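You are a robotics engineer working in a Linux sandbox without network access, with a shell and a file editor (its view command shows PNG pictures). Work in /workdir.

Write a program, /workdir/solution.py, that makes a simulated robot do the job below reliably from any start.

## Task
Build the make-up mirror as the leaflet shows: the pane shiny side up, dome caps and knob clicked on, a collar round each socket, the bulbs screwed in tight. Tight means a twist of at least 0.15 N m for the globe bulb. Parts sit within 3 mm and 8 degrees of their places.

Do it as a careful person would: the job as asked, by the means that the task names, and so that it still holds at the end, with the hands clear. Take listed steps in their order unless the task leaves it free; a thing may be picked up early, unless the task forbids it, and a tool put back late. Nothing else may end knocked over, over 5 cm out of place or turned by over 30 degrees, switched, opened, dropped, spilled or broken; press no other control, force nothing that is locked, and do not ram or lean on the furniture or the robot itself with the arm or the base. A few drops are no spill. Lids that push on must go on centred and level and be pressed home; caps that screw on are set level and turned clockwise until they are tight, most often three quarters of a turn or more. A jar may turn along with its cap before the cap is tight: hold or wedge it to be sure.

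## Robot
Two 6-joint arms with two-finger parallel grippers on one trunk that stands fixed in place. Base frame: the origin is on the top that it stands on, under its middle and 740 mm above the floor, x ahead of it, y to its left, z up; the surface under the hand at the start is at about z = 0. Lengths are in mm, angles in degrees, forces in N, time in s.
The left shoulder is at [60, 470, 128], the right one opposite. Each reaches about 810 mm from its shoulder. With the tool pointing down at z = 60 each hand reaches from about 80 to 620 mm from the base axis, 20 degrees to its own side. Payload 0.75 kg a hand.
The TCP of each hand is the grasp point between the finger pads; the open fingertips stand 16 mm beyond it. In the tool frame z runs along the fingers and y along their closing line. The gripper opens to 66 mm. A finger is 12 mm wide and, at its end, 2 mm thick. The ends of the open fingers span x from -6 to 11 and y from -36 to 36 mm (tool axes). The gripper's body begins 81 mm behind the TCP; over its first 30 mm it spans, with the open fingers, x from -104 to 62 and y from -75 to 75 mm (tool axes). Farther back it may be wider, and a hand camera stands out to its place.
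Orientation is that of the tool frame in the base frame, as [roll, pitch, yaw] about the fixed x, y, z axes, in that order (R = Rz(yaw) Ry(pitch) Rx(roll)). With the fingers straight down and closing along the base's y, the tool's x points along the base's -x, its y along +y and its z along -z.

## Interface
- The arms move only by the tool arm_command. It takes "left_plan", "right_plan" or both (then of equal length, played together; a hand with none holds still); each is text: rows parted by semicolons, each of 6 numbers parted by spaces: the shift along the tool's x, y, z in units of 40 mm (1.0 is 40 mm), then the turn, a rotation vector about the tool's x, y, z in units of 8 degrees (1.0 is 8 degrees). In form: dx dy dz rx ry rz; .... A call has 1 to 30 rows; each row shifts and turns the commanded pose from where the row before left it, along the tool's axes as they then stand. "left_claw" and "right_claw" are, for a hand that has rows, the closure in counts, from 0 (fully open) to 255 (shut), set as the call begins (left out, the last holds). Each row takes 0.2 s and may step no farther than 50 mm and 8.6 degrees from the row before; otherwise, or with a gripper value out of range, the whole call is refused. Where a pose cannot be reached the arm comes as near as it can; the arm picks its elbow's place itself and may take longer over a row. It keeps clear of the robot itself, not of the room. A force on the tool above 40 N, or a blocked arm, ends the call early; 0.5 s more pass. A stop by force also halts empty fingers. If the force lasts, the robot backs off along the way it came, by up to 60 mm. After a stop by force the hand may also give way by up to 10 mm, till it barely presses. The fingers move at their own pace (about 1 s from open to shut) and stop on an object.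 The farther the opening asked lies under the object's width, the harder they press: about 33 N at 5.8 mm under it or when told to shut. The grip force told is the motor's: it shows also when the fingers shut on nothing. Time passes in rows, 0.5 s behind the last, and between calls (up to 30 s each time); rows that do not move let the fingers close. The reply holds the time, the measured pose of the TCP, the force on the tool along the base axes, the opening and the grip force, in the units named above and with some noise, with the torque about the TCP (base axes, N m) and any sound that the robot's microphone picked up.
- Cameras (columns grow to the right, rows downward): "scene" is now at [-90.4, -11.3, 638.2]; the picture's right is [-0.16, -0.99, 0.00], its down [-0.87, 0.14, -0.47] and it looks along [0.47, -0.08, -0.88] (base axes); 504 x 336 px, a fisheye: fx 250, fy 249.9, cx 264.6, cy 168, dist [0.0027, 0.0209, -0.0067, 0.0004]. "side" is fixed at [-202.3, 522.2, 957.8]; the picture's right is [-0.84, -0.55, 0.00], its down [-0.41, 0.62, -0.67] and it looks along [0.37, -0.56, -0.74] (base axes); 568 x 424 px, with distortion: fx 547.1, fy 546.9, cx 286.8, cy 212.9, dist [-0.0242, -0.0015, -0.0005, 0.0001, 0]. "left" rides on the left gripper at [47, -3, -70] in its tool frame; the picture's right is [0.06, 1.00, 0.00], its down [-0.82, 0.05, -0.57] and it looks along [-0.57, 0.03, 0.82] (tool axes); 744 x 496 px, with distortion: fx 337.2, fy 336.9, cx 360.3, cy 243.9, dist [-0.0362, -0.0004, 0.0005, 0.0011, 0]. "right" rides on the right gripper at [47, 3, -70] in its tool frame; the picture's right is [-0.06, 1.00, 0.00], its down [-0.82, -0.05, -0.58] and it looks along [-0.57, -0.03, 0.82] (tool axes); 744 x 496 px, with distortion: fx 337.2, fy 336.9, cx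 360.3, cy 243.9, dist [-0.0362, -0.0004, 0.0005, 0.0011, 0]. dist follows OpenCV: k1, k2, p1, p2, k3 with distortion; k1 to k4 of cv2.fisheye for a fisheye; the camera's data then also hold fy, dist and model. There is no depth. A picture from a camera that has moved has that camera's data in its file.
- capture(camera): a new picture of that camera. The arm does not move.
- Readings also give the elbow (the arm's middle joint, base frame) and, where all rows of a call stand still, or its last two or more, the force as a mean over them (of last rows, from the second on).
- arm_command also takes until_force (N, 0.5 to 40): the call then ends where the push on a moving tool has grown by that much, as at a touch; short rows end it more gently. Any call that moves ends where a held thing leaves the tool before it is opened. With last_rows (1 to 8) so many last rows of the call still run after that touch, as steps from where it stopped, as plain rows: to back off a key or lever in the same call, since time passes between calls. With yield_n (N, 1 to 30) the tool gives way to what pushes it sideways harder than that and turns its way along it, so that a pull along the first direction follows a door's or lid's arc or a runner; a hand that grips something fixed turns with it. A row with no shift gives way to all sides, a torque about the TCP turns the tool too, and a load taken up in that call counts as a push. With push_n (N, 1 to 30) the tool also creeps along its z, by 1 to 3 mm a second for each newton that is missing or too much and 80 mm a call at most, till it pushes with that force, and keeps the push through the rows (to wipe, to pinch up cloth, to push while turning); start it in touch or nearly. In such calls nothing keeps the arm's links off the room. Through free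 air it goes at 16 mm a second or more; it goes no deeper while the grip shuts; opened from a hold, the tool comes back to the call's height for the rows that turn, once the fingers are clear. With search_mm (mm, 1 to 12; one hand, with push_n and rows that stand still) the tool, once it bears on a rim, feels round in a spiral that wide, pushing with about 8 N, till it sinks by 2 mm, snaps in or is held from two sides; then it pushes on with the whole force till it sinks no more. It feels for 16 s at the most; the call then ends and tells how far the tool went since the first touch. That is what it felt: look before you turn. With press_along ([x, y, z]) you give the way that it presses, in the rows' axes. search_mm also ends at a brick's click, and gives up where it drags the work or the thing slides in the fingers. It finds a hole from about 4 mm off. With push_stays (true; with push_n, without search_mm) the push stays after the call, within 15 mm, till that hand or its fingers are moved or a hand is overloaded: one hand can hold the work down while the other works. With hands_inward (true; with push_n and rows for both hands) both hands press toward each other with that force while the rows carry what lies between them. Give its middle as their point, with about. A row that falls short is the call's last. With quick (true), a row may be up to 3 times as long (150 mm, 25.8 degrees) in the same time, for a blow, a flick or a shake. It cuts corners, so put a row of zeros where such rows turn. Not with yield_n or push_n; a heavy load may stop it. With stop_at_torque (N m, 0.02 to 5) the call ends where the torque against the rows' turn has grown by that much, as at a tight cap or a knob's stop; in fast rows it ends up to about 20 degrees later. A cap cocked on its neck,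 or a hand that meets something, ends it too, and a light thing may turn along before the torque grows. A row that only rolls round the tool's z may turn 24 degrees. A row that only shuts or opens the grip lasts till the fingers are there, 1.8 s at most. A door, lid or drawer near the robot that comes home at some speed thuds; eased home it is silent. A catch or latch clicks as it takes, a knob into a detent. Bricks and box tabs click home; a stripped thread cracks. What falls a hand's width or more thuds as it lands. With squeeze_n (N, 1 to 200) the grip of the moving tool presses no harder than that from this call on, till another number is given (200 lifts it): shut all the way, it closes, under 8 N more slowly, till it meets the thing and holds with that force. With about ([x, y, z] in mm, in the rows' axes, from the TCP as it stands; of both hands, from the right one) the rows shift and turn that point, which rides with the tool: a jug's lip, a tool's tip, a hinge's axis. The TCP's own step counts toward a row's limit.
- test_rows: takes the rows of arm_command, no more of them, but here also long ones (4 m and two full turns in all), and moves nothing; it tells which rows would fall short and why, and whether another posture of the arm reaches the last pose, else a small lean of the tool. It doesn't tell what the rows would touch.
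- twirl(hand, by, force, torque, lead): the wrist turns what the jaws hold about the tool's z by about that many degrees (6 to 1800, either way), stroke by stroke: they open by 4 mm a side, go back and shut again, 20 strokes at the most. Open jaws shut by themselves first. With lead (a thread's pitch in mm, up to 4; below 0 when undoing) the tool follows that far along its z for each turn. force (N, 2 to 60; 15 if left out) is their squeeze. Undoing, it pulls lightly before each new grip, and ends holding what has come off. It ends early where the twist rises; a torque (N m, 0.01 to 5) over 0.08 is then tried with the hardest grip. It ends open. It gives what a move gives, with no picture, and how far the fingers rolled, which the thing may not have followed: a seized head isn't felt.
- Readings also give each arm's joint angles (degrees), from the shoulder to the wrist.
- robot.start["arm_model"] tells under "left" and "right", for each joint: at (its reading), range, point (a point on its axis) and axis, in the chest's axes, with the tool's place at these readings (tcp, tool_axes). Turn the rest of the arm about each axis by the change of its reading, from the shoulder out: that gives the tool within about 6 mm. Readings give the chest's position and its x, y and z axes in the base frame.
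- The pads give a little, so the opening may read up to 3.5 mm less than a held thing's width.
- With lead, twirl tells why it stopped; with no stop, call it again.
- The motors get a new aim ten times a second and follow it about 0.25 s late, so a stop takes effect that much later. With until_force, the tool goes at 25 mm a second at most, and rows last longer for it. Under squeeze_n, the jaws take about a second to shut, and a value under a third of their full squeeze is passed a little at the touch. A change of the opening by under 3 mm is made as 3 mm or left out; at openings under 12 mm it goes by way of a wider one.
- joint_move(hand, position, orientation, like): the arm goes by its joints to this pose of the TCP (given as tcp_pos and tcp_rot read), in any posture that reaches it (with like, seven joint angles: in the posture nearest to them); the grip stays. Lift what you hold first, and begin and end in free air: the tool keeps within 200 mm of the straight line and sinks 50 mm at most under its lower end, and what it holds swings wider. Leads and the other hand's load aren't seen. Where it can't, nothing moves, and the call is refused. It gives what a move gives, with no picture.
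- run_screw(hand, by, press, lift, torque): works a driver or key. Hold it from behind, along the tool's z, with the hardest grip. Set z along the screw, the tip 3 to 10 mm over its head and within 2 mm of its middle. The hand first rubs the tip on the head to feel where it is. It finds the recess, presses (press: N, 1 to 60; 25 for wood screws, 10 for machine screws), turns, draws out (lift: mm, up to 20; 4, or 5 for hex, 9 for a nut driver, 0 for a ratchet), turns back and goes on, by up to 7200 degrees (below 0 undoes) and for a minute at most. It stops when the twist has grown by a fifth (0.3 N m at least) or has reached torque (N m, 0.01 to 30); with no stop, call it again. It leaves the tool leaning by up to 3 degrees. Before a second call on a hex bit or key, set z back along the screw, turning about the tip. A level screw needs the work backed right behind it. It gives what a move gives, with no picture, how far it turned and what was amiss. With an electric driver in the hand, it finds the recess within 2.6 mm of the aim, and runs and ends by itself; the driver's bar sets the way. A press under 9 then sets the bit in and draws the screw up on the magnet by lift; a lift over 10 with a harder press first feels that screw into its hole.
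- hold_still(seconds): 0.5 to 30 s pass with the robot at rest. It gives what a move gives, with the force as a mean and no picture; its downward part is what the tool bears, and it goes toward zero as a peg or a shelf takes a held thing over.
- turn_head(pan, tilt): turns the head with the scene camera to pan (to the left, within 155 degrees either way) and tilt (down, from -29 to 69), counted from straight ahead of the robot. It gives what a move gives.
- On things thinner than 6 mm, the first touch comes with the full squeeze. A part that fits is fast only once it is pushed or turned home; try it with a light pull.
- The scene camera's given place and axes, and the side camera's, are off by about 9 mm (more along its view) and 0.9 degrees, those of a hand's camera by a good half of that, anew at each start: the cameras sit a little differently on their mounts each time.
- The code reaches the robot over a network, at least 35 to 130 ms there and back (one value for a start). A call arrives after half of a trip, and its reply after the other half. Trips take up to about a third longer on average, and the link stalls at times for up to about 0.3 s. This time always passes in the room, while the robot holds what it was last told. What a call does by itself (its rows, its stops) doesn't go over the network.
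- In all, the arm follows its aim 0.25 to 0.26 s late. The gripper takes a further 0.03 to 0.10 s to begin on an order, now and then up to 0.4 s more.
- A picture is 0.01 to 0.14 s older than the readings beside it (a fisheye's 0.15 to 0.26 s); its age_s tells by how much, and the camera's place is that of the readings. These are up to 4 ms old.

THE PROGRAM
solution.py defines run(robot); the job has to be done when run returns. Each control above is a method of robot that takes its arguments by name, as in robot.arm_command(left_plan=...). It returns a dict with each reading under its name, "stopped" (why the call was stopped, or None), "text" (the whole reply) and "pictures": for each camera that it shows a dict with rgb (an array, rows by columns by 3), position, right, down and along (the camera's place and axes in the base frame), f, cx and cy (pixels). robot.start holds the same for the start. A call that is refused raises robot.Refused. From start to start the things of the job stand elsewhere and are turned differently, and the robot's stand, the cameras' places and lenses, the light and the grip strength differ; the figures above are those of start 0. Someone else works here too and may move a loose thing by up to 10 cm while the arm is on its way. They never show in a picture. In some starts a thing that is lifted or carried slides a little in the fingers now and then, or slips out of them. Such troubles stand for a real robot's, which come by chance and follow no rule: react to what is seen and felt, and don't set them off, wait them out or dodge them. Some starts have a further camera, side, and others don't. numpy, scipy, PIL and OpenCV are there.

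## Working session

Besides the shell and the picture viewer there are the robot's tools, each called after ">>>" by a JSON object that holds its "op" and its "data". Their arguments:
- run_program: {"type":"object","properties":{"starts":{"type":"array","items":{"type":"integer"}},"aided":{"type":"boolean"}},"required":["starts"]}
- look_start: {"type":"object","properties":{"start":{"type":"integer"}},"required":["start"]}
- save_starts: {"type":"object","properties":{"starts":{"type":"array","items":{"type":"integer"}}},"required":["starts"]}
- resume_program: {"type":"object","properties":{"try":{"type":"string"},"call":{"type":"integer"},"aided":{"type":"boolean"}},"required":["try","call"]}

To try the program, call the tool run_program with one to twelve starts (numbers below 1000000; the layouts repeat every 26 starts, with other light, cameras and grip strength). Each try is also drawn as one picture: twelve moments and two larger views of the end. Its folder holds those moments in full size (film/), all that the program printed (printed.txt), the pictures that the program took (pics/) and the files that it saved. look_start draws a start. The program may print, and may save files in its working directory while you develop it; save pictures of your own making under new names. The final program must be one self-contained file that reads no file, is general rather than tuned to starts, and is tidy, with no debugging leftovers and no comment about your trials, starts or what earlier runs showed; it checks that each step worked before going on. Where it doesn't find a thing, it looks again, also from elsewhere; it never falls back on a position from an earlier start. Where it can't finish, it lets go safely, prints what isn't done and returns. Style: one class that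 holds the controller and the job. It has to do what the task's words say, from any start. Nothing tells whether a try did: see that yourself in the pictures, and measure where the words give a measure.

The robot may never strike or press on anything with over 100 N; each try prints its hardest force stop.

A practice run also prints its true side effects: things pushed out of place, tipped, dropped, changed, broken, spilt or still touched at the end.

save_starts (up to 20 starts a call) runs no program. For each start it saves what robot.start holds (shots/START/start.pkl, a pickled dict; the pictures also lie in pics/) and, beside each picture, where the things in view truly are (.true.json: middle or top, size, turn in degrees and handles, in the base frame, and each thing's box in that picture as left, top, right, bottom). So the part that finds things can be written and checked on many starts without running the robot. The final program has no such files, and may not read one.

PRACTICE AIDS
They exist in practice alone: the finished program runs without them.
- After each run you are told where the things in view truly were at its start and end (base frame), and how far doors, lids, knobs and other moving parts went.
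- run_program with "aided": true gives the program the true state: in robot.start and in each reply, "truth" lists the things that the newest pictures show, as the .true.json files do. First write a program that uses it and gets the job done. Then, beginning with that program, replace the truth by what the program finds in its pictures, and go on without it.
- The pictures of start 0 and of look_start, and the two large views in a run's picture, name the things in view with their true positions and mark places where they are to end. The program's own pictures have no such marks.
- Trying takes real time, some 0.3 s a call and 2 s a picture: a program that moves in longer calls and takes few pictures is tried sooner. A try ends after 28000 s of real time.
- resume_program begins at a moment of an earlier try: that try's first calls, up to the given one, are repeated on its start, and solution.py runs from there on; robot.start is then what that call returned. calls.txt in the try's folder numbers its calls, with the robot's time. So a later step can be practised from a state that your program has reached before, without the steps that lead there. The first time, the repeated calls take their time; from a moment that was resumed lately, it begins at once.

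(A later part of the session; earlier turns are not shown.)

```bash
cd /workdir; cat src/b_vision.py
```

```text
# ---- Pictures ----

def ramp(value, start, end):
    return np.clip((value - start) / (end - start), 0, 1)


def colours(picture):
    """The smoothed picture, its brightness, and how red and how yellow it is."""
    image = cv2.GaussianBlur(picture["rgb"].astype(np.float32), (0, 0), 0.7) + 6
    r, g, b = cv2.split(image)
    return image, (r + g + b) / 3, np.log(r / g), np.log(g / b)


def colour_cast(picture):
    """How far a camera's colours are off, judged by the green table."""
    _, light, red, yellow = colours(picture)
    lit = light > 80
    table = lit & (red < np.percentile(red[lit], 8) + 0.04)
    return float(np.median(red[table])) + 0.145, float(np.median(yellow[table])) - 0.16


def camera_pose(picture):
    u, _, v = np.linalg.svd(np.array([picture["right"], picture["down"], picture["along"]]).T)
    return pose(u @ v, picture["position"])


def make_view(picture, cast, camera):
    """A picture with its lens, its pose and a soft mask for each colour of the job."""
    image, light, red, yellow = colours(picture)
    red, yellow = red - cast[0], yellow - cast[1]
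    lit = ramp(light, 50, 70)
    green, pink = ramp(red, -0.04, -0.12), ramp(red, 0.09, 0.15) * ramp(yellow, 0.24, 0.16) * lit
    known = (green * lit * (yellow < 0.26) + pink)[::4, ::4] > 0.8
    light = light / (np.median((light / (1 + 0.55 * pink))[::4, ::4][known]) if known.sum() > 200 else 140)
    plain = (1 - green - pink) * ramp(red, 0.24, 0.14) * ramp(yellow, 0.6, 0.4)
    masks = dict(green=green, pink=pink, plain=plain, gold=ramp(yellow, 0.4, 0.8) * ramp(red, -0.1, 0.05),
                 wood=ramp(yellow, 0.2, 0.3) * ramp(yellow, 0.8, 0.6) * ramp(red, 0.08, 0.18),
                 white=plain * ramp(light, 0.65, 1.05), bright=np.minimum(light, 2),
                 dark=np.maximum(ramp(light, 0.55, 0.3), ramp(light, 0.85, 0.55) * plain))
    return Record(image=image, masks=masks, pose=camera, hidden=np.zeros(light.shape, np.uint8),
                  focal=np.array([picture["f"], picture["fy"]]), centre=np.array([picture["cx"], picture["cy"]]),
                  lens=np.array(picture["dist"], float), fisheye=picture["model"] == "fisheye")


def pixels(view, points):
    """Where points in the camera's axes are seen."""
    k = view.lens
    if view.fisheye:
        radius = norm(points[..., :2], axis=-1) + 1e-9
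        angle = np.arctan2(radius, points[..., 2])
        bent = angle * np.polyval([k[3], k[2], k[1], k[0], 1], angle ** 2)
        return points[..., :2] * (bent / radius)[..., None] * view.focal + view.centre
    xy = points[..., :2] / np.maximum(points[..., 2:], 1)
    x, y = xy[..., 0], xy[..., 1]
    r2 = np.minimum(x * x + y * y, 4)
    gain = 1 + r2 * (k[0] + r2 * (k[1] + r2 * k[4])) + np.clip(2 * k[2] * y + 2 * k[3] * x, -0.1, 0.1)
    return (xy * gain[..., None] + r2[..., None] * (k[3], k[2])) * view.focal + view.centre


def project(view, points, M=np.eye(4)):
    return pixels(view, carry(inv(view.pose) @ M, points))


def sight(view, pixel):
    """The direction in which a hand camera sees a pixel."""
    K = np.array([[view.focal[0], 0, view.centre[0]], [0, view.focal[1], view.centre[1]], [0, 0, 1]])
    xy = cv2.undistortPoints(np.array([[pixel]], float), K, view.lens).ravel()
    return view.pose[:3, :3] @ unit(np.r_[xy, 1])


def sample(image, at, outside=None):
    at = np.clip(at, -9999, 9999).astype(np.float32)
    border = dict(borderMode=cv2.BORDER_REPLICATE) if outside is None else dict(borderValue=outside)
    return cv2.remap(image, at[..., 0], at[..., 1], cv2.INTER_LINEAR, **border)


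def paint(view, mask, points, margin=0):
    """Fill the outline of a convex body into a mask."""
    seen = carry(inv(view.pose), points)
    seen = seen[seen[:, 2] > 5]
    if len(seen) > 2:
        hull = cv2.convexHull(np.clip(pixels(view, seen), -9999, 9999).round().astype(np.int32))
        cv2.fillConvexPoly(mask, hull, 1)
        if margin:
            cv2.polylines(mask, [hull], True, 1, 2 * margin)


def in_view(view, at):
    return sample(view.hidden, at[None], 1)[0] == 0


def search_from_above(view, image, height, half, yaws, rim=16):
    """The pose of the level rectangle that stands out best in a signed image, and its score (2 at best)."""
    grid = np.stack(np.meshgrid(np.arange(-100, 800, 4.), np.arange(-800, 800, 4.), [height], indexing="ij"), -1)[:, :, 0]
    seen = carry(inv(view.pose), grid)
    above = sample(image * (view.hidden == 0), pixels(view, seen), 0) * (seen[..., 2] > 20)
    reach = np.arange(-(int(norm(half) + rim) // 4 + 2), int(norm(half) + rim) // 4 + 3) * 4.
    offsets = np.stack(np.meshgrid(reach, reach, indexing="ij"), -1)
    best = (-np.inf, None)
    for yaw in yaws:
        beyond = (abs(offsets @ spin(2, yaw)[:2, :2]) - half).max(-1)
        inside, band, around = beyond < 0, (beyond < 0) & (beyond > -rim), (beyond > 0) & (beyond < rim)
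        template = (inside / inside.sum() + band / band.sum()) / 2 - around / around.sum()
        score = cv2.filter2D(above, -1, template.astype(np.float32), borderType=cv2.BORDER_CONSTANT)
        spot = np.unravel_index(score.argmax(), score.shape)
        if score[spot] > best[0]:
            best = (score[spot], pose(spin(2, yaw), grid[spot] * (1, 1, 0)))
    return best[1], best[0]


def search_frame(view, start, spread):
    """The pose near `start` at which the frame's pink board and gold border cover the picture best.

    spread: how far it may be off along and about the camera's axes.
    """
    rim = np.array([(s, t)[::order] for s in (-1, 1) for t in np.linspace(-1, 1, 9) for order in (1, -1)])
    inside, border, outside = (np.c_[rim * (BOARD_HALF + beyond), np.full(len(rim), BORDER_TOP)] for beyond in (-9, 5, 24))
    dice, mean, spread = np.random.default_rng(0), np.zeros(6), np.array(spread, float)
    for blur in 9, 6, 4, 3, 2, 2:
        pink, gold = (cv2.GaussianBlur((2 * view.masks[colour] - 1) * (view.hidden == 0), (0, 0), blur) for colour in ("pink", "gold"))
        steps = mean + spread * dice.standard_normal((600, 6))
        poses = view.pose @ np.array([twist(step) for step in steps]) @ inv(view.pose) @ start
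        score = sum(sample(image, project(view, points, poses), 0).sum(1) for image, points in ((pink, inside), (gold, border), (-pink, outside)))
        best = steps[np.argsort(-score)[:30]]
        mean, spread = best.mean(0), 1.2 * best.std(0)
    return poses[score.argmax()]


# ---- Outlines. A trace is (points of a body, points a little along the edge, points off the body, colour). ----

def line_trace(start, end, outward, colour, count=30):
    start, end = np.asarray(start, float), np.asarray(end, float)
    points = start + (np.arange(count)[:, None] + 0.5) / count * (end - start)
    return points, points + 0.1 * unit(end - start), points + 0.1 * np.asarray(outward), colour


def ring_trace(radius, centre, outward, colour, count=24):
    points = ring(radius, centre, count)
    spoke = 0.1 * unit(points - centre)
    return points, points + np.cross((0, 0, 1), spoke), points + outward * spoke, colour


def some(trace, chosen):
    return trace[0][chosen], trace[1][chosen], trace[2][chosen], trace[3]


def hull_traces(view, M, pieces, shades):
    """The silhouette of a body that is made of convex pieces."""
    seen = [project(view, piece, M) for piece in pieces]
    hulls = [cv2.convexHull(at.astype(np.float32), returnPoints=False)[:, 0] for at in seen]
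    traces = []
    for i, (piece, colour) in enumerate(zip(pieces, shades)):
        loop = np.r_[hulls[i], hulls[i][0]]
        length = np.r_[0, np.cumsum(norm(np.diff(seen[i][loop], axis=0), axis=1))] + 1e-9
        stops = np.linspace(0, length[-1], int(np.clip(length[-1] / 2.5, 16, 64)), endpoint=False)
        points, ahead, behind = (np.stack([np.interp((stops + d) % length[-1], length, c) for c in piece[loop].T], 1)
                                 for d in (0, 0.7, -0.7))
        at, free = project(view, points, M), np.ones(len(points), bool)
        for j in set(range(len(pieces))) - {i}:
            corners = seen[j][hulls[j]]
            normal = unit(np.roll(corners, -1, 0) - corners) @ [[0, -1], [1, 0]]
            free &= (at @ normal.T - (corners * normal).sum(1)).max(1) > 0.3
        away = points + 0.1 * unit(points - piece.mean(0))
        traces.append(some((points, points + ahead - behind, away, colour), free))
    return traces


def part_pieces(view, M, kind):
    pieces = [np.vstack([ring(radius, (0, 0, z)) for radius, z in piece]) for piece in kind.outline]
    if kind is BULB:
        eye = carry(inv(M), view.pose[:3, 3])
        share = min(kind.radius / norm(eye), 0.9)
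        facing = spin(2, bearing(eye)) @ spin(1, np.degrees(np.arccos(unit(eye)[2])))
        pieces.insert(0, kind.radius * ring(np.sqrt(1 - share ** 2), (0, 0, share), 48) @ facing.T)
    return pieces


def part_traces(view, M, kind):
    pieces = part_pieces(view, M, kind)
    traces = hull_traces(view, M, pieces, ["white"] * 3 + [None] if kind is BULB else [kind.colour])
    if kind is COLLAR and len(traces[0][0]) > 40:
        eye = carry(inv(M), view.pose[:3, 3])
        near, far = (kind.height, 0) if eye[2] > 0 else (0, kind.height)
        mouth, end = (ring_trace(COLLAR_BORE, np.array([0, 0, z]), -1, "gold", 32) for z in (near, far))
        through = norm((end[0] + (eye - end[0]) * (near - far) / (eye[2] - far))[:, :2], axis=1) < COLLAR_BORE - 1
        traces += [mouth, some(end, through)]
    return traces


def body_traces(view, M, kind=BULB):
    """The silhouette of a bulb's globe or of another part's body."""
    return hull_traces(view, M, part_pieces(view, M, kind)[:1], [kind.colour])


def rack_traces(view, M):
    box = np.array([(x, y, z) for x in (-1, 1) for y in (-1, 1) for z in (0, RACK_TOP)]) * np.r_[RACK_HALF, 1]
    return hull_traces(view, M, [box], ["wood"]) + [ring_trace(7.5, np.r_[hole, RACK_TOP], -1, None, 8) for hole in RACK_HOLES]


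def leaflet_face(across, heights):
    return np.array([(z * LEAFLET_LEAN, y * LEAFLET_HALF_WIDTH, z) for y in across for z in heights])


def leaflet_traces(view, M):
    """The foot of the leaflet and the lower part of its sides."""
    sides = [line_trace(*leaflet_face([side], [10, 130]), (0, side, 0), "plain", 15) for side in (-1, 1)]
    return sides + [line_trace(*leaflet_face([-1, 1], [0]), (-1, 0, 0), "plain", 40)]


def frame_traces(view, M, bare=True):
    """The frame's gold border and sockets, and the standoffs while no pane hides them."""
    eye, traces = carry(inv(M), view.pose[:3, 3]), []
    for axis, side, (outward, extra) in itertools.product((0, 1), (-1, 1), ((-1, 0), (1, BORDER_WIDTH))):
        across, along = side * np.eye(3)[axis], np.eye(3)[1 - axis] * BOARD_HALF[1 - axis]
        middle = across * (BOARD_HALF[axis] + extra) + (0, 0, BORDER_TOP)
        if (eye - middle) @ across * outward < 0:
            traces.append(line_trace(middle - along, middle + along, across * outward, "gold", 40))
    for socket in SOCKETS:
        top = np.r_[socket, SOCKET_TOP]
        rim = ring_trace(11, top, 1, "white")
        far = ((rim[0] - top) * (eye - rim[0])).sum(1) < 0
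        traces += [ring_trace(7.3, top, -1, "bright"), some(rim, far)]
    for stud in STUDS if bare else []:
        standoff = np.vstack([ring(8, np.r_[stud, z]) for z in (BOARD_TOP, STANDOFF_TOP)])
        traces += hull_traces(view, M, [standoff], ["gold"])
    return traces


def pane_traces(view, M):
    """The outline of the pane and of its holes."""
    eye = carry(inv(M), view.pose[:3, 3])
    traces = [ring_trace(4.5, np.r_[hole, PANE_THICKNESS], -1, None, 12) for hole in HOLES]
    for axis, side in itertools.product((0, 1), (-1, 1)):
        across, along = side * np.eye(3)[axis], np.eye(3)[1 - axis] * PANE_HALF[1 - axis]
        middle = across * PANE_HALF[axis] + (0, 0, PANE_THICKNESS * (eye @ across < PANE_HALF[axis]))
        traces.append(line_trace(middle - along, middle + along, across, "plain"))
    return traces


def find_edges(view, at, normal, colour, reach):
    """Along each normal, the nearest clear edge, by preference one where the colour ends; also whether there is one."""
    steps = np.arange(-reach - 2, reach + 2.01, 0.5)
    line = at[:, None] + normal[:, None] * steps[:, None]
    seen = sample(view.image, line)
    change = norm(seen[:, 5:-3] - seen[:, 3:-5], axis=2)
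    steps, score = steps[4:-4], change * (sample(view.hidden, line[:, 4:-4], 1) == 0)
    if colour:
        mask = sample(view.masks[colour], line)
        score = score * np.clip(0.25 + mask[:, :-8] - mask[:, 8:], 0, 1)
    score = score * np.exp(-0.6 * (steps / reach) ** 2)
    row, best = np.arange(len(at)), np.clip(score.argmax(1), 2, len(steps) - 3)
    best = best + np.argmax([change[row, best + d] for d in (-1, 0, 1)], 0) - 1
    before, peak, after = (change[row, best + d] for d in (-1, 0, 1))
    offset = steps[best] + np.clip((before - after) / np.minimum(before - 2 * peak + after, -1e-6), -2, 2) / 4
    return at + normal * offset[:, None], (score.max(1) > 1.5) & (peak >= before) & (peak >= after)


def fit(view, traces_of, start, spread, reaches, pivot=None):
    """Move a body from `start` until its outline lies on the picture's edges.

    spread: how far it may be off along and about the axes of `pivot` (the base's, at the body, if not given).
    Gives the pose, how many outline points agree and are visible, and the share that agree of those and of all.
    """
    pivot = pose(at=start[:3, 3]) if pivot is None else pivot
    spread, back, x = np.asarray(spread, float), inv(pivot) @ start, np.zeros(6)
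    for reach in reaches:
        M, matches, total, visible = pivot @ twist(x * spread) @ back, [], 0, 0
        for points, ahead, away, colour in traces_of(view, M):
            if not len(points):
                continue
            at = project(view, points, M)
            free = in_view(view, at) & (carry(inv(view.pose) @ M, points)[:, 2] > 30)
            total, visible = total + len(at), visible + free.sum()
            if free.any():
                normal = unit(project(view, ahead, M) - at) @ [[0, -1], [1, 0]]
                normal *= np.sign((normal * (project(view, away, M) - at)).sum(1))[:, None]
                found, clear = find_edges(view, at[free], normal[free], colour, reach)
                matches.append((points[free][clear], found[clear], normal[free][clear]))
        if sum(len(match[0]) for match in matches) < 6:
            return Record(pose=start, count=0, visible=visible, share=0, whole=0)
        points, found, normal = (np.concatenate(column) for column in zip(*matches))

        def misfit(y):
            return ((project(view, points, pivot @ twist(y * spread) @ back) - found) * normal).sum(1)

        x = solve(misfit, x, 3, reach / 4)
        count = (abs(misfit(x)) < np.maximum(0.9, 110 / norm(carry(inv(view.pose) @ M, points), axis=1))).sum()
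    return Record(pose=pivot @ twist(x * spread) @ back, count=count, visible=visible, share=count / visible, whole=count / total)


def best_fit(results):
    return max(results, key=lambda seen: seen.count * seen.share, default=Record(count=0, share=0, whole=0))


def overlap(view, M, kind, image):
    """The sum of a signed image over a part's silhouette."""
    hulls = [cv2.convexHull(np.clip(project(view, piece, M), -999, 1999).round().astype(np.int32))
             for piece in part_pieces(view, M, kind)]
    corners = np.vstack(hulls)[:, 0]
    low = np.clip(corners.min(0), 0, np.array(image.shape[::-1]) - 1)
    patch = image[low[1]:max(corners[:, 1].max(), low[1]) + 1, low[0]:max(corners[:, 0].max(), low[0]) + 1]
    mask = np.zeros(patch.shape, np.uint8)
    for hull in hulls:
        cv2.fillConvexPoly(mask, (hull - low).astype(np.int32), 1)
    return float((patch * mask).sum())


def finger_corners(brightest):
    """The pixels of FINGER_CORNERS, from the brightest that each pixel was in several pictures."""
    large = cv2.resize(brightest, None, fx=3, fy=3, interpolation=cv2.INTER_LINEAR)
    gap = np.median(large[450:900, 960:1260])
    outlines = cv2.findContours((large < (gap + 46) / 2).astype(np.uint8), cv2.RETR_EXTERNAL, cv2.CHAIN_APPROX_NONE)[0]
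    fingers = sorted(sorted(outlines, key=cv2.contourArea)[-2:], key=lambda outline: outline[:, 0, 0].mean())
    corners = []
    for outline, inward in zip(fingers, (1, -1)):
        edge = (outline[:, 0] - 1) / 3
        first, second = edge[(edge @ (inward, -1)).argmax()], edge[(edge @ (inward, 0.08)).argmax()]
        a, b, tip = norm(edge - first, axis=1), norm(edge - second, axis=1), norm(first - second)
        lines = []
        for near in (a > 7) & (a < 40) & (b > tip), (a > 3) & (b > 3) & (a + b < tip + 2), (b > 4) & (b < 40) & (a > tip):
            if near.sum() < 5:
                return None
            dx, dy, x, y = cv2.fitLine(edge[near].astype(np.float32), cv2.DIST_HUBER, 0, 0.01, 0.01).ravel()
            lines.append((dy, -dx, dx * y - dy * x))
        corners += [point[:2] / point[2] for point in (np.cross(lines[0], lines[1]), np.cross(lines[1], lines[2]))]
    return np.array(corners) if len(corners) == 4 else None


def finger_pieces(width):
    """Convex pieces that cover both fingers, in the tool's axes."""
    cuts = [[(x, y + width / 2, z) for x in (low, high) for y in (inner, outer)]
            for z, low, high, inner, outer in FINGER_CUTS]
    return [np.array(a + b) * (1, side, 1) for a, b in zip(cuts, cuts[1:]) for side in (-1, 1)]
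```

```bash
cd /workdir; cat src/c_motion.py src/f_bulbs.py
```

```text
class MirrorBuilder:
    """The controller and the job. A step that goes wrong raises RuntimeError, and is then tried anew."""

    def __init__(self, robot):
        self.robot = robot
        self.casts = {}
        self.frame = self.leaflet = self.rack = self.pane = self.rest = None
        self.pane_fitted = False
        self.loose, self.fitted = [], []
        self.snapped = False
        self.frame_in_doubt = False
        self.searches = 0
        self.shunned = []  # tool poses at which something went wrong; plans keep away from them
        self.left, self.right = self.arms = [self.new_arm("left", 1), self.new_arm("right", -1)]
        self.busy = self.left
        self.read(robot.start)
        for arm in self.arms:
            camera = camera_pose(robot.start["pictures"][arm.name])
            arm.mount = arm.read_mount = inv(arm.shoulder @ forward(arm.q)[0]) @ camera

    # ---- Arms ----

    @staticmethod
    def new_arm(name, side):
        """base, offset and mount are the true shoulder, joint zeros and camera, once calibrated."""
        shoulder = shift(60, 470 * side, 128)
        return Record(name=name, side=side, shoulder=shoulder, base=shoulder, offset=np.zeros(6), mount=None,
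                      read_mount=None, q=None, sense=np.zeros(6), width=OPEN_WIDTH, held=None, calibrated=False,
                      range=JOINT_RANGE if side > 0 else np.sort(JOINT_RANGE * MIRRORED, axis=0),
                      home=np.array([12 * side, -12, 82, 0, 105, 0.]))

    def read(self, reply):
        for arm in self.arms:
            roll, pitch, yaw = reply[arm.name + "_tcp_rot"]
            tool = pose(spin(2, yaw) @ spin(1, pitch) @ spin(0, roll), reply[arm.name + "_tcp_pos"])
            q = backward(inv(arm.shoulder) @ tool)
            if not np.isfinite(q).all():
                q = np.delete(reply[arm.name + "_joint angles"], 2) * (MIRRORED if arm.side > 0 else 1)
            arm.q, arm.width = q, reply[arm.name + "_gripper_width"]
        self.snapped |= "snap" in str(reply.get("heard"))
        return reply

    def holder(self):
        return next((arm for arm in self.arms if arm.held), None)

    def nearest_arm(self, point):
        return min(self.arms, key=lambda arm: norm((point - arm.base[:3, 3])[:2]))

    def other(self, arm):
        return self.right if arm is self.left else self.left

    @staticmethod
    def tool(arm, q=None):
        """Where the tool truly is, now or at the joint readings q."""
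        return arm.base @ forward((arm.q if q is None else q) + arm.offset)[0]

    @staticmethod
    def joints(arm, tool):
        """The joint readings at which the tool truly has these poses; NaN where it cannot."""
        true = backward(inv(arm.base) @ tool)
        q = true - arm.offset
        allowed = ((q > arm.range[0]) & (q < arm.range[1])).all(-1) & (true[..., 2] > STRAIGHTEST_ELBOW)
        return np.where(allowed[..., None], q, np.nan)

    @staticmethod
    def leeway(arm, q):
        """How far each joint is from the end of its range."""
        return np.minimum(q - arm.range[0], arm.range[1] - q)

    def command(self, arm, rows, width=None, **options):
        self.busy = arm
        for first in range(0, len(rows), 30):
            options[arm.name + "_plan"] = "; ".join(" ".join("%.5f" % v for v in row) for row in rows[first:first + 30])
            if width is not None:
                options[arm.name + "_claw"] = int(round(255 * (1 - np.clip(width / OPEN_WIDTH, 0, 1))))
            reply = self.read(self.robot.arm_command(**options))
            if reply["stopped"]:
                break
        return reply

    def drive(self, arm, goals, width=None, pace=1.0, rest=None):
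        """Move through these joint angles, with the command leading the joints by their lag.

        rest: the share of the lead for friction that stays once the arm is there; under all of it the joints creep on.
        """
        corners = np.vstack([arm.q, goals])
        path = np.vstack([np.linspace(a, b, int(abs(b - a).max()) + 2)[:-1] for a, b in zip(corners, corners[1:])]
                         + [corners[-1]])
        tools = forward(path)[0]
        steps = untwist(inv(tools[:-1]) @ tools[1:])
        length = np.r_[0, np.cumsum(np.maximum(norm(steps[:, :3], axis=1) / 45, norm(steps[:, 3:], axis=1) / 8) + 1e-9)]
        count = int(length[-1] / pace + 1.9)
        share = np.cumsum(np.r_[0.5, np.ones(count - 2), 0.4] if count > 1 else [1])
        stops = np.stack([np.interp(share / share[-1] * length[-1], length, joint) for joint in path.T], 1)
        commands, last = [arm.q + joint_lag(arm.q, arm.sense)], arm.q
        for q in stops:
            moving = abs(q - last) > 0.04
            arm.sense, last = np.where(moving, np.sign(q - last), arm.sense), np.where(moving, q, last)
            commands.append(q + joint_lag(q, arm.sense))
        commands += commands[-1:] * 2
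        if rest is not None:
            arm.sense = np.zeros(6) + rest
            commands += [commands[-1], stops[-1] + joint_lag(stops[-1], arm.sense)]
        reply = self.command(arm, rows_between(forward(commands)[0]), width)
        if reply["stopped"]:
            raise RuntimeError("the %s arm was stopped: %s" % (arm.name, reply["stopped"]))
        return reply

    def line(self, arm, start, end):
        """Joint angles along the straight way between two poses of the tool."""
        step = untwist(inv(start) @ end)
        count = int(max(norm(step[:3]) / 8, norm(step[3:]) / 3)) + 1
        return self.joints(arm, np.array([start @ twist(step * (i + 1) / count) for i in range(count)]))

    def glide(self, arm, goal, width=None, pace=0.5, rest=None):
        way = self.line(arm, self.tool(arm), goal)
        if np.isnan(way[-1]).any():
            raise RuntimeError("the %s arm cannot reach its goal" % arm.name)
        return self.drive(arm, way[~np.isnan(way).any(1)], width, pace, rest)

    def settle(self, arm, goal, point, within, depth=None, rest=0):
        """Glide to a pose, and correct until the tool's `point` is that near its place, across and in height.

        The joints stick and jump, so the demand is eased from try to try. Corrections that add up mean that it is blocked.
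        """
        self.glide(arm, goal, rest=rest)
        offs = []
        for ease in 1, 1, 1, 1, 1, 1.3, 1.6, 2, 2, 2.5, 3, 3, 3, 3:
            tool = self.tool(arm)
            offs.append(carry(tool, point) - carry(goal, point))
            if norm(offs[-1][:2]) < ease * within and abs(offs[-1][2]) < ease * (depth or within):
                return
            if norm(np.sum(offs[1:], axis=0)) > 13:
                break
            self.glide(arm, tool @ twist(0.7 * untwist(inv(tool) @ goal)), rest=rest)
        raise RuntimeError("the %s arm stays %.0f mm off its goal" % (arm.name, norm(offs[-1])))

    def rise(self, arm, height, width=None):
        """Go straight up, as far as the arm can."""
        way = self.line(arm, self.tool(arm), lifted(self.tool(arm), height))
        way = way[~np.isnan(way).any(1)]
        self.drive(arm, way if len(way) else arm.q - (0, height / 9, 0, 0, 0, 0), width, 0.5)

    def set_fingers(self, arm, width, **options):
        return self.command(arm, np.zeros((1, 6)), width, **options)

    def press(self, arm, force, rows, **options):
        """Creep straight down until the tool pushes with this force."""
        down = [float(v) for v in -self.tool(arm)[2, :3]]
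        return self.command(arm, np.zeros((rows, 6)), push_n=force, press_along=down, **options)

    def load_pose(self, arm):
        return self.tool(arm) @ arm.held.grip

    # ---- Keeping clear ----

    def arm_blocks(self, arm):
        """The hand and the forearm as obstacles to the other arm."""
        tool, elbow, wrist = forward(arm.q + arm.offset)
        balls = [(carry(tool, (0, 0, -25)), 50), (carry(tool, (-20, 0, -105)), 90), (wrist, 55), ((wrist + elbow) / 2, 70)]
        return [block(pose(at=at), (0, 0), at[2] + radius, radius, at[2] - radius)
                for point, radius in balls for at in [carry(arm.base, point)]]

    def base_blocks(self):
        return [post(arm.base[:2, 3], radius, top) for arm in self.arms for radius, top in ((108, 22), (80, 170))]

    def mast_blocks(self):
        foot = (self.left.base[:2, 3] + self.right.base[:2, 3]) / 2 - (60, 0)
        return [post(foot, 55, 45), post(foot, 38, 700, lean=-0.08)]

    def rack_blocks(self):
        return [] if self.rack is None else [block(self.rack, RACK_HALF, RACK_TOP)]

    def furniture(self):
        blocks = self.base_blocks() + self.mast_blocks() + self.rack_blocks() + [block(shift(850, 0, 0), (60, 2000), 2000)]
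        if self.leaflet is not None:
            blocks.append(block(self.leaflet @ shift(36, 0, 0), (40, LEAFLET_HALF_WIDTH), LEAFLET_TOP, 6, lean=LEAFLET_LEAN))
        if self.rest is not None:
            blocks.append(block(self.rest, (45, 45), REST_TOP))
        return blocks

    def pane_blocks(self):
        if self.pane is None:
            return []
        heights = carry(self.pane, np.c_[HOLES * 1.3, np.zeros(4)])[:, 2]
        return [block(self.pane, PANE_HALF, heights.max() + PANE_THICKNESS, bottom=heights.min())]

    def frame_blocks(self):
        if self.frame is None:
            return []
        blocks = [block(self.frame, FRAME_HALF, BOARD_TOP)]
        for axis, side in itertools.product((0, 1), (-1, 1)):
            across = np.eye(2)[axis]
            middle = pose(at=np.r_[side * across * (FRAME_HALF - 6), 0])
            blocks.append(block(self.frame @ middle, np.where(across, 6, FRAME_HALF), BORDER_TOP))
        for places, radius, top in (SOCKETS, 11, SOCKET_TOP), (STUDS, 8, STANDOFF_TOP), (STUDS, 3.5, PIN_TOP), ([SHAFT], 3, SHAFT_TOP):
            blocks += [post(self.on_frame(place), radius, top) for place in places]
        return blocks

    def on_frame(self, place, height=0):
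        return carry(self.frame, np.r_[place, height])

    def seat_pose(self, part):
        return self.frame @ shift(*part.kind.seats[part.seat], part.height)

    def ground(self, point):
        """The heights at which a part could rest at this point."""
        def over(M, half):
            return M is not None and (abs(carry(inv(M), point)[:2]) < half).all()

        if self.pane_fitted and over(self.pane, PANE_HALF):
            return [STANDOFF_TOP + PANE_THICKNESS]
        if over(self.frame, FRAME_HALF):
            on_socket = norm(carry(inv(self.frame), point)[:2] - SOCKETS, axis=1).min() < 14
            return [BOARD_TOP] + [SOCKET_TOP] * int(on_socket)
        return [RACK_TOP if over(self.rack, RACK_HALF) else 0]

    def obstacles(self, skip=None):
        blocks = self.furniture() + self.frame_blocks() + ([] if skip == "pane" else self.pane_blocks())
        for part in self.loose:
            blocks += [] if part is skip else part_blocks(part.kind, part.pose)
        for part in self.fitted:
            blocks += [] if part is skip else part_blocks(part.kind, self.seat_pose(part))
        return blocks

    @staticmethod
    def load_balls(held):
        """Balls that cover a held thing, in the tool's axes."""
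        if held is None:
            return np.zeros((0, 4))
        if held.kind is BULB:
            balls = np.array([(0, 0, 0, 22.5), (0, 0, -32, 14), (0, 0, -51, 7)])
        elif held.kind is None:
            balls = np.array([(x, y, 2.5, 6) for x in np.linspace(-82, 82, 7) for y in np.linspace(-87, 87, 7)])
        else:
            balls = np.array([(0, 0, held.kind.height / 2, held.kind.radius + 1)])
        return np.c_[carry(held.grip, balls[:, :3]), balls[:, 3]]

    def gaps(self, arm, q, blocks, width, load=None):
        """For each set of joint angles, the room around each ball of the gripper, its load and the forearm."""
        q = np.atleast_2d(q)
        tool, elbow, wrist = forward(q + arm.offset)
        balls = np.vstack([gripper_balls(width), self.load_balls(load)])
        forearm = np.stack([elbow + share * (wrist - elbow) for share in (0, 0.3, 0.55, 0.8)], 1)
        points = carry(arm.base, np.concatenate([carry(tool, balls[:, :3]), forearm], 1))
        room = np.concatenate([distance_to(blocks, points[i:i + 64]) for i in range(0, len(points), 64)])
        read = carry(arm.shoulder @ forward(q)[0], gripper_balls(width)[:, :3])
        room[:, :read.shape[1]] = np.minimum(room[:, :read.shape[1]], distance_to(KEEP_OUT, read))
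        return np.minimum(room, points[..., 2]) - np.r_[balls[:, 3], [36] * 4]

    def crowding(self, arm, q, blocks, width, margin=1):
        """A cost for coming near things: infinite where the arm cannot go or would come within the margin."""
        cost, reached = np.full(len(q), np.inf), ~np.isnan(q).any(1)
        if reached.any():
            gaps = self.gaps(arm, q[reached], blocks, width)
            radius = np.r_[gripper_balls(width)[:, 3], [36] * 4]
            least, ample = np.where(radius > 13, 2.5, 0) + margin - 1, np.minimum(1.5 * radius, 22)
            near = (np.maximum(1 - gaps / ample, 0) ** 2).sum(1)
            cost[reached] = np.where((gaps > least).all(1), near, np.inf)
        return cost

    @staticmethod
    def effort(start, q):
        """Roughly the seconds that a move takes."""
        return np.nan_to_num(norm((q - start) * (1.6, 1.6, 1.3, 1, 1, 1), axis=-1) / 40, nan=np.inf)

    def unease(self, tools):
        """A cost for tool poses like those at which something went wrong before."""
        cost = np.zeros(len(tools))
        for shunned in self.shunned:
            apart = untwist(inv(shunned) @ tools)
            cost += 4 * ((norm(apart[:, :3], axis=1) < 70) & (norm(apart[:, 3:], axis=1) < 22))
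        return cost

    def travel(self, arm, goal, width=None, pace=1.0):
        """Go to joint angles in free air, arching over whatever is in the way."""
        if np.isnan(goal).any():
            raise RuntimeError("the %s arm cannot reach its goal" % arm.name)
        blocks, start = self.obstacles() + self.arm_blocks(self.other(arm)), arm.q
        spread = max(arm.width, width or 0)
        raises = [np.array(step, float) for step in [(0, 0, 0, 0, 0, 0), (0, -8, 0, 0, 0, 0), (0, -18, 0, 0, 0, 0),
                                                     (0, -14, -14, 0, 0, 0), (0, -35, 15, 0, 0, 0)]]
        routes = [[start + a, goal + b] for a in raises for b in raises]
        routes += [[start + a, np.r_[start[0], arm.home[1:5], start[5]], np.r_[goal[0], arm.home[1:5], goal[5]], goal + b]
                   for a in raises[:3] for b in raises[:3]]
        routes = [np.vstack([start, np.clip(route, *arm.range), goal]) for route in routes]
        ends = self.gaps(arm, [start, goal], blocks, spread, arm.held).min(1)
        best = (-np.inf, None)
        for route in sorted(routes, key=lambda route: self.effort(route[:-1], route[1:]).sum()):
            path = np.vstack([np.linspace(a, b, int(abs(b - a).max() / 2) + 2) for a, b in zip(route, route[1:])])
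            away = self.effort(start, path), self.effort(goal, path)
            wanted = np.minimum(22, np.minimum(ends[0] - 1 + 15 * away[0], ends[1] - 1 + 15 * away[1]))
            spare = (self.gaps(arm, path, blocks, spread, arm.held).min(1) - wanted).min()
            if spare > best[0]:
                best = (spare, route)
            if spare >= 0:
                break
        if best[0] < -12:
            raise RuntimeError("the %s arm finds no free way" % arm.name)
        self.drive(arm, best[1][1:], width, pace)
        if norm((self.tool(arm) - self.tool(arm, goal))[:3, 3]) > 25:
            raise RuntimeError("the %s arm fell short of its goal" % arm.name)

    def park(self, arm):
        if abs(arm.q - arm.home)[:5].max() > 5:
            self.travel(arm, np.r_[arm.home[:5], arm.q[5]])

    # ---- Screwing the bulbs in ----

    def upright(self, arm, point):
        """Joint angles with the fingers round a globe at this point, leaning as little as the reach allows."""
        tools, leans = tool_poses(point, GLOBE_GRIP, range(0, 360, 15), np.arange(-20, 21))
        q = self.joints(arm, tools)
        leeway = self.leeway(arm, q)[:, :5].min(1)
        q[~(leeway > 1)] = np.nan
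        return q[np.where(leeway > 1, abs(leans) - leeway / 100, np.inf).argmin()]

    def screwing_stance(self, part):
        """The arm that can turn a bulb best, and the least and most roll of its wrist for a stroke.

        A leaning hand makes short strokes, over which the slope of its closing line hardly changes.
        """
        rolls, stances = np.arange(-160, 161, 10), []
        for arm in self.arms:
            q = np.c_[np.tile(self.upright(arm, self.seat_pose(part)[:3, 3])[:5], (len(rolls), 1)), rolls]
            free, tools = np.isfinite(self.crowding(arm, q, self.obstacles(skip=part), 58)), self.tool(arm, q)
            slope = np.degrees(tools[:, 2, 1])
            for i, j in itertools.combinations(range(len(rolls)), 2):
                if j - i > 4 and free[i:j + 1].all() and np.ptp(slope[i:j + 1]) < 4.5:
                    cost = 180 - lean_of(tools[0]) + 100 / (j - i) + max(55 - q[0, 2], 0) / 9 + self.effort(arm.q, q).min() / 4
                    stances.append(Record(cost=cost, arm=arm, least=rolls[i], most=rolls[j]))
        if not stances:
            raise RuntimeError("no hand has room to turn the bulb")
        return cheapest(stances)

    def measure_globe(self, arm, part):
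        """Where the globe of a bulb in a socket is; its height is recorded."""
        view = self.look(arm)
        frame = self.measure_frame(view)
        start = frame @ shift(*SOCKETS[part.seat], part.height)
        seen = best_fit([fit(view, body_traces, lifted(start, up), (2, 2, 4, 0, 0, 0), (10, 6, 3, 2, 2)) for up in (0, -4, -8, 4)])
        if seen.share < 0.5 or norm((seen.pose - start)[:2, 3]) > 12:
            self.look_for_bulb(arm, part)
            raise RuntimeError("the bulb is not seen to stand in its socket")
        part.height = carry(inv(frame), seen.pose[:3, 3])[2]
        return seen.pose[:3, 3]

    def look_for_bulb(self, arm, part):
        """See from farther off whether a bulb stands in its socket or has fallen; in doubt the socket counts as taken."""
        globe = self.seat_pose(part)[:3, 3]
        self.rise(arm, 40)
        view = self.look_at(arm, globe, 300)
        self.unfit(part)
        self.observe(view, True)
        if self.lacks(BULB) and sample(view.masks["white"], project(view, ring(12, globe))[None]).mean() > 0.5:
            self.fitted.append(part)

    def roll(self, arm, to, step, lead=0, **options):
        turn = to - arm.q[5]
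        count = int(abs(turn) / step) + 1
        return self.command(arm, np.tile((0, 0, lead * turn / 360 / 40 / count, 0, 0, turn / 8 / count), (count, 1)), **options)

    def tighten(self, arm):
        """Turn on in small steps; true once the bulb resists with the twist that makes it tight."""
        for _ in range(15):
            if arm.q[5] > arm.range[1, 5] - 3:
                break
            reply = self.command(arm, np.array([(0, 0, 0, 0, 0, 1.5 / 8)] + [np.zeros(6)] * 2))
            if -self.tool(arm)[:3, 2] @ reply[arm.name + "_ft_torque"] > TIGHT:
                return True
        return False

    def grip_globe(self, arm, squeeze):
        self.set_fingers(arm, 0, squeeze_n=squeeze)
        self.set_fingers(arm, 0)
        return self.holds(arm, 2 * BULB.radius)

    def screw_in(self, part):
        """Take a bulb that stands in its socket from above, and turn it stroke by stroke until it is tight.

        One that has jammed before it was home is turned back first.
        """
        stance = self.screwing_stance(part)
        arm, first = stance.arm, stance.most if part.tries else stance.least

        def around(globe):
            return np.r_[self.upright(arm, globe)[:5], first]

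        self.park(self.other(arm))
        self.travel(arm, around(self.seat_pose(part)[:3, 3] + (0, 0, HOVER)), OPEN_WIDTH)
        self.settle(arm, self.tool(arm, around(self.measure_globe(arm, part) + (0, 0, 12))), GLOBE_GRIP, 2.5, 4)
        self.settle(arm, self.tool(arm, around(self.measure_globe(arm, part))), GLOBE_GRIP, 0.6, 1.5, BEARING_DOWN)
        if part.tries and self.grip_globe(arm, 25):
            self.roll(arm, stance.least, 12, THREAD_PITCH)
        tight, squeeze = False, 12
        for _ in range(int(1500 / (stance.most - stance.least)) + 2):
            if not self.grip_globe(arm, squeeze):
                break
            if self.roll(arm, stance.most, 12, THREAD_PITCH, stop_at_torque=0.15)["stopped"]:
                tight, squeeze = self.tighten(arm), squeeze + 8
            self.set_fingers(arm, 56)
            if tight:
                break
            self.roll(arm, stance.least, 23)
        self.rise(arm, 30, OPEN_WIDTH)
        self.measure_globe(arm, part)
        self.rise(arm, 25)
        part.done, part.tries = tight and part.height < BULB.seated + 2.5, part.tries + tight
        if not part.done:
            raise RuntimeError("the bulb is not yet screwed home")
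```

```bash
cd /workdir; sed -n 1,260p src/e_parts.py
```

```text
    # ---- Choosing grasps ----

    def best(self, arm, tools, blocks, width, back=(0, 0, 0), up=0, near=None):
        """Costs of tool poses that are reached from a pose `back` along the tool and `up`."""
        q, before = self.joints(arm, tools), self.joints(arm, lifted(tools @ shift(*back), up))
        leeway = self.leeway(arm, q)
        q[~(np.minimum(leeway, self.leeway(arm, before)) > 1).all(1) | (abs(q - before).max(1) > 50)] = np.nan
        cost = self.crowding(arm, q, blocks, width)
        before[~np.isfinite(cost)] = np.nan
        cost += self.crowding(arm, before, blocks, width) / 2 + self.unease(tools)
        strain = np.maximum(8 - leeway, 0) @ (1, 1, 1, 1, 2, 1) / 4 + abs(q[:, 3]) / 60
        strain += np.maximum(55 - q[:, 2], 0) / 9 + np.maximum(41 - q[:, 2], 0) / 2
        return np.nan_to_num(cost + strain, nan=np.inf, posinf=np.inf) + self.effort(arm.q if near is None else near, q) / 4

    @staticmethod
    def grasp_poses(part, width, cramped):
        """Tool poses that hold a part between the fingertips, and the tilt of each; more of them where it is cramped."""
        kind, upright, facing = part.kind, part.pose[2, 2], bearing(part.pose[:3, 2])
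        headings, tilts = facing + np.arange(0, 360, 5 if cramped else 10), np.arange(-56, 57, 8)
        if kind is BULB:
            return tool_poses(part.pose[:3, 3], (3.8, 0, 7), headings, tilts, (0, -15, 15, -30, 30) if cramped else (0,))
        if abs(upright) < 0.85:
            middle = carry(part.pose, (0, 0, 9.5))
            headings = facing + np.add.outer((0, 90, 180, 270), (0, -12, 12, -24, 24) if cramped else (0, -15, 15)).ravel()
            tools, tilts = tool_poses(middle, (3.8, 0, 11.7), headings, tilts, (0, -12, 12, -22, 22) if cramped else (0,))
            tools[:, 2, 3] += np.maximum(middle[2] - kind.radius + 1.5 - fingers_lowest(tools, width), 0)
            return tools, tilts
        foot = carry(part.pose, (0, 0, kind.height * (upright < 0)))
        tools, tilts = tool_poses(foot, (3.8, 0, 11.7), headings, tilts, (0, -10, 10) if cramped else (0,))
        tools[:, 2, 3] += foot[2] + (3 if kind is COLLAR or cramped else 4.5) - fingers_lowest(tools, width)
        return tools, tilts

    def grasps(self, arm, part, to_fit, cramped=False):
        """The best grasp at each tilt, as records of cost, tool pose, opening and the part's pose in the tool."""
        kind = part.kind
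        width = min(2 * kind.radius + (20 if not cramped else 9 if abs(part.pose[2, 2]) > 0.85 else 11), OPEN_WIDTH)
        tools, tilts = self.grasp_poses(part, width, cramped)
        base = -(inv(tools) @ part.pose)[:, :3, 2]
        blocks, extra, askew = self.obstacles(skip=part), abs(tilts) / (12 if kind is COLLAR else 25), abs(base[:, 1])
        if kind is BULB:
            blocks += part_blocks(BULB, part.pose)[1:]
            slant = np.degrees(np.arctan2(base[:, 0], base[:, 2]))
            extra = np.where(askew < (0.55 if cramped else 0.35), extra, np.inf)
            if to_fit or lean_of(part.pose) < 30:
                extra = np.where((slant > 26) & (slant < 60) & (askew < 0.35), abs(slant - 38) / 8 + 8 * askew, np.inf)
        else:
            extra += np.where(askew < 0.7, 4 * askew, 2 + 4 * np.sqrt(1 - np.minimum(askew, 1) ** 2))
            extra[to_fit & ((base[:, 2] < 0.45) | (askew > 0.7))] = np.inf
        cost = np.full(len(tools), np.inf)
        tried = np.isfinite(extra)
        if tried.any():
            cost[tried] = extra[tried] + self.best(arm, tools[tried], blocks, width, (0, 0, -HOVER))
            cost[np.isnan(self.joints(arm, lifted(tools, 25))).any(1)] = np.inf
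        picks = [np.where(tilts == tilt, cost, np.inf).argmin() for tilt in set(tilts[np.isfinite(cost)])]
        return sorted((Record(arm=arm, part=part, cost=cost[i], tool=tools[i], width=width,
                              grip=squared(kind, inv(tools[i]) @ part.pose)) for i in picks), key=lambda grasp: grasp.cost)

    def open_seats(self, kind):
        return [seat for seat in range(len(kind.seats))
                if not any(part.kind is kind and part.seat == seat for part in self.fitted)]

    def insertion(self, arm, part, grip, near=None):
        """The best open seat and the tool pose with the part in it; None if the arm reaches none with this grip."""
        if grip[2, 2] > -0.45:
            return None
        kind, blocks, places = part.kind, self.obstacles(skip=part), []
        edge_on = 0 if kind is BULB else 40 * max(-grip[0, 2] - 0.55, 0)  # a low camera measures part and seat badly
        strays = [obstacle for other in self.loose if other is not part for obstacle in part_blocks(other.kind, other.pose)]
        for seat in self.open_seats(kind):
            point = self.on_frame(kind.seats[seat], kind.seated + THREAD_LENGTH * (kind is BULB))
            if not strays or distance_to(strays, point[None])[0] > kind.radius + 1:
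                tools = placements(grip, point, 0)
                cost = self.best(arm, tools, blocks, 2 * kind.radius + 10, up=kind.entry - kind.seated + 20, near=near)
                places.append(Record(cost=cost.min() + edge_on, tool=tools[cost.argmin()], seat=seat))
        return cheapest(places)

    def direct_plan(self, arm, part, limit=np.inf):
        """The best grasp from which the same arm can fit the part; None if there is none under the limit."""
        best = None
        for grasp in self.grasps(arm, part, True)[:8]:
            if grasp.cost < limit:
                place = self.insertion(arm, part, grasp.grip, self.joints(arm, grasp.tool))
                if place and grasp.cost + place.cost < limit:
                    limit = grasp.cost + place.cost
                    best = Record(cost=limit, grasp=grasp, lay=None)
        return best

    @staticmethod
    def resting_lean(kind, grip):
        """Bulbs are laid down lying; other parts upright if the grip allows it, and else on their side."""
        return LYING_LEAN if kind is BULB else 90 * (grip[2, 2] > -0.62)

    def resting_places(self, arm, part, lean):
        """Free places on the table where this arm may lay a part, for itself or the other arm to fit it from there."""
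        kind, blocks, places = part.kind, self.obstacles(skip=part), []
        spots = np.array([(x, y, 8) for x in range(90, 600, 20) for y in range(-600, 601, 20)], float)
        room = distance_to(blocks, spots) - kind.radius
        usual = tool_poses(np.zeros(3), (3.8, 0, 7 if kind is BULB else 19.5), [0], (32, 44, 56) if kind is BULB else (0, 20, 40))[0]
        takers = [taker for taker in self.arms if any(self.insertion(taker, part, inv(tool)) for tool in usual)]
        for taker in takers or [arm]:
            reach = np.array([norm(spots[:, :2] - each.base[:2, 3], axis=1) for each in (arm, taker)])
            awkward = np.maximum(reach - 480, 0).sum(0) / 80 + np.maximum(300 - reach, 0).sum(0) / 40 + 30 / np.maximum(room, 1)
            awkward += norm(spots - self.frame[:3, 3], axis=1) / 1000
            awkward[room < 16] = np.inf
            for _ in range(7):
                if np.isfinite(awkward.min()):
                    spot = spots[awkward.argmin()]
                    awkward[norm(spots - spot, axis=1) < 55] = np.inf
                    outward = bearing(spot - taker.base[:3, 3])
                    height = {0: 0, 180: kind.height}.get(lean, kind.radius)
                    for turn in range(90, 271, 20) if lean % 180 else (0,):
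                        M = pose(spin(2, outward + turn) @ spin(1, lean), (spot[0], spot[1], height))
                        if kind is not BULB or distance_to(blocks, carry(M, [(0, 0, -32), (0, 0, -55)])).min() > 24:
                            places.append(Record(arm=taker, kind=kind, pose=M, onward=None))
        return places

    def onward_cost(self, place):
        """What it takes to fit a part from a resting place, at once or after laying it down once more."""
        plan = self.direct_plan(place.arm, place)
        if plan:
            return plan.cost
        return DEAD_END - 2 * min(len(self.grasps(place.arm, place, False)), 10)

    def laying(self, arm, part, grip, places, near=None, steeper=0):
        """The best tool pose in which to lay a held part down at one of these places, with what fitting costs from there.

        steeper: by so much a bulb stands up on its base when it is let go.
        """
        blocks, lays = self.obstacles(skip=part), []
        for place in places:
            lean = lean_of(place.pose) - steeper
            tools = placements(grip, place.pose[:3, 3], lean)
            if 1 < lean < 179:
                turn = bearing(place.pose[:3, 2]) - bearing(tools[0, :3, :3] @ grip[:3, 2])
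                tools = placements(grip, place.pose[:3, 3], lean, [turn])
            width = 2 * part.kind.radius + 10
            drop = max(1.5 - fingers_lowest(tools[0], width), 0.8 * BULB_LENGTH * np.radians(steeper))
            cost = self.best(arm, lifted(tools, drop), blocks, width, up=40, near=near) + drop ** 2 / 8
            lays.append(Record(cost=cost.min(), tool=lifted(tools[cost.argmin()], drop), place=place))
        lays = sorted((lay for lay in lays if np.isfinite(lay.cost)), key=lambda lay: lay.cost)
        known, self.loose = self.loose, [other for other in self.loose if other is not part]
        for lay in lays:
            if lay.place.onward is None:
                lay.place.onward = self.onward_cost(lay.place)
            lay.cost += lay.place.onward
        self.loose = known
        return cheapest(lays)

    def relay_plan(self, parts, cramped):
        """The best way to move a part to where an arm can take it and fit it."""
        plans, places = [], {}
        for part in parts:
            for arm in self.arms:
                for grasp in self.grasps(arm, part, False, cramped)[:6 if part.pose[2, 2] > 0.85 else 15]:
                    if grasp.cost + RELAY_COST < min((plan.cost for plan in plans), default=np.inf):
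                        key = arm.name, self.resting_lean(part.kind, grasp.grip)
                        places[key] = places.get(key) or self.resting_places(arm, part, key[1])
                        lay = self.laying(arm, part, grasp.grip, places[key], self.joints(arm, grasp.tool))
                        if lay:
                            plans.append(Record(cost=grasp.cost + lay.cost + RELAY_COST, grasp=grasp, lay=lay))
        return cheapest(plans)

    def plan(self, kind):
        """Which part of a kind to take next and how, and where to lay it down if it has to change hands or grips.

        Parts on or beside the frame come first, since what is fitted later would be in the way of taking them.
        None if no part can be taken where it lies.
        """
        parts = [part for part in self.loose if part.kind is kind]
        if not parts:
            raise RuntimeError("a %s is not to be found" % kind.name)
        away = distance_to([block(self.frame, FRAME_HALF, 200)], np.array([part.pose[:3, 3] for part in parts]))
        for reach in 0, 90 if kind is BULB else 0, np.inf:
            group, best = [part for part, distance in zip(parts, away) if distance < reach], None
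            for part, arm in itertools.product(group, self.arms):
                best = self.direct_plan(arm, part, best.cost if best else np.inf) or best
            if best is None or best.cost > RELAY_COST + 6:
                best = cheapest([plan for plan in (best, self.relay_plan(group, False)) if plan])
            best = best or self.relay_plan(group, True)
            if best and (best.cost < 16 or reach == np.inf):
                return best
        return None

    def drag_plans(self, arm, part):
        """Ways to hook one tip of the open fingers into a collar, and to pull it to where it can be taken."""
        blocks, hooks, plans = self.obstacles(skip=part), [], []
        mouth = carry(part.pose, (0, 0, COLLAR.height - HOOK_DEPTH))
        for side, short, (x, tilts) in itertools.product((-1, 1), (0, 5), ((8.8, range(65)), (-1, range(-52, 0, 2)))):
            tip = np.array([x, side * (OPEN_WIDTH / 2 + 7), 15.5 + short])
            tools, tilts = tool_poses(mouth, tip, range(0, 360, 2), tilts)
            cost = self.best(arm, tools, blocks, OPEN_WIDTH, up=30) + abs(tilts) / 12 + short
            hooks += [Record(tip=tip, tool=tools[i], cost=cost[i]) for i in np.argsort(cost)[:3] if cost[i] < np.inf]
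        for way in ring(55, (0, 0, 0), 12) if hooks else []:
            moved = Record(kind=COLLAR, pose=pose(at=0.85 * way) @ part.pose)
            free = distance_to(blocks, self.middle(part) + np.outer((0.4, 0.7, 1), way)).min() > COLLAR.radius
            for grasp, hook in itertools.product(self.grasps(arm, moved, False)[:1] if free else [], hooks):
                cost = hook.cost + self.best(arm, (pose(at=way) @ hook.tool)[None], blocks, OPEN_WIDTH, up=30)[0] + grasp.cost
                cost += 6 * max(unit(way) @ -hook.tool[:3, 2], 0)  # a tip that is drawn backward may slide out
                plans.append(Record(arm=arm, part=part, tip=hook.tip, tool=hook.tool, way=way, moved=moved, cost=cost))
        return plans

    # ---- Handling the small parts ----

    def track(self, view, kind, starts, spread, pivot=None):
        """The best fit of a part from several starts, trying no more once one fits well."""
        tries = []
        for start in starts:
            tries.append(self.fit_part(view, kind, start, spread, pivot))
            if tries[-1].share > 0.8:
                break
        return best_fit(tries)

    def find_again(self, view, part):
        """The record of a loose part, renewed from a close view."""
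        kind, part.doubt = part.kind, np.inf
        self.observe(view)
        for new in self.loose:
            if new.kind is kind and new.doubt < 500 and norm((new.pose - part.pose)[:3, 3]) < 25:
                return new
        if any(other is part for other in self.loose):
            starts = [pose(at=step * view.pose[:3, 1]) @ part.pose for step in (0, 3, -3)]
            seen = self.fit_bulb(view, part.pose[:3, 3]) if kind is BULB else self.track(view, kind, starts, (4, 4, 2, 5, 5, 0))
            if seen.share > 0.6 and seen.whole > 0.4:
                part.pose, part.doubt = seen.pose, 500
                return part
        self.forget(part)
        raise RuntimeError("the %s is no longer where it was" % kind.name)

    def close_in(self, plan, start, width):
        """Look at a plan's part from this pose near it; gives the part and the plan's tool pose as they are then.

        The tool pose is None if the part lies otherwise than the plan had it.
        """
        arm, planned = plan.arm, plan.part.pose
        self.park(self.other(arm))
        self.travel(arm, self.joints(arm, start), width)
        part = self.find_again(self.look(arm), plan.part)
        tool = pose(at=(part.pose - planned)[:3, 3]) @ plan.tool
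        crowding = self.crowding(arm, self.joints(arm, tool[None]), self.obstacles(skip=part), width, margin=0)[0]
        return part, tool if crowding < np.inf and part.pose[:3, 2] @ planned[:3, 2] > np.cos(np.radians(9)) else None

    def drag_out(self, kind):
        """Pull a collar that no grasp reaches into the open."""
        collars = [part for part in self.loose if part.kind is kind is COLLAR and lean_of(part.pose) < 15]
        plan = cheapest([plan for part in collars for arm in self.arms for plan in self.drag_plans(arm, part)])
        if plan is None:
            raise RuntimeError("no way is found to take a %s and fit it" % kind.name)
        arm = plan.arm
        part, tool = self.close_in(plan, lifted(plan.tool, 30), OPEN_WIDTH)
        if tool is not None:
            self.settle(arm, lifted(tool, 12), plan.tip, 2, 3)
            self.settle(arm, lifted(tool, 2), plan.tip, 2, 1.5)
            self.press(arm, 1.5, 6)
            self.glide(arm, pose(at=plan.way) @ self.tool(arm), pace=0.2)
            self.rise(arm, 40)
            part.pose, part.doubt = plan.moved.pose, 1000
            self.glance(arm, self.middle(part), 220)

    def pick(self, grasp):
        """Look at the part from close by, take it and lift it; false if it lies otherwise than the plan had it."""
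```

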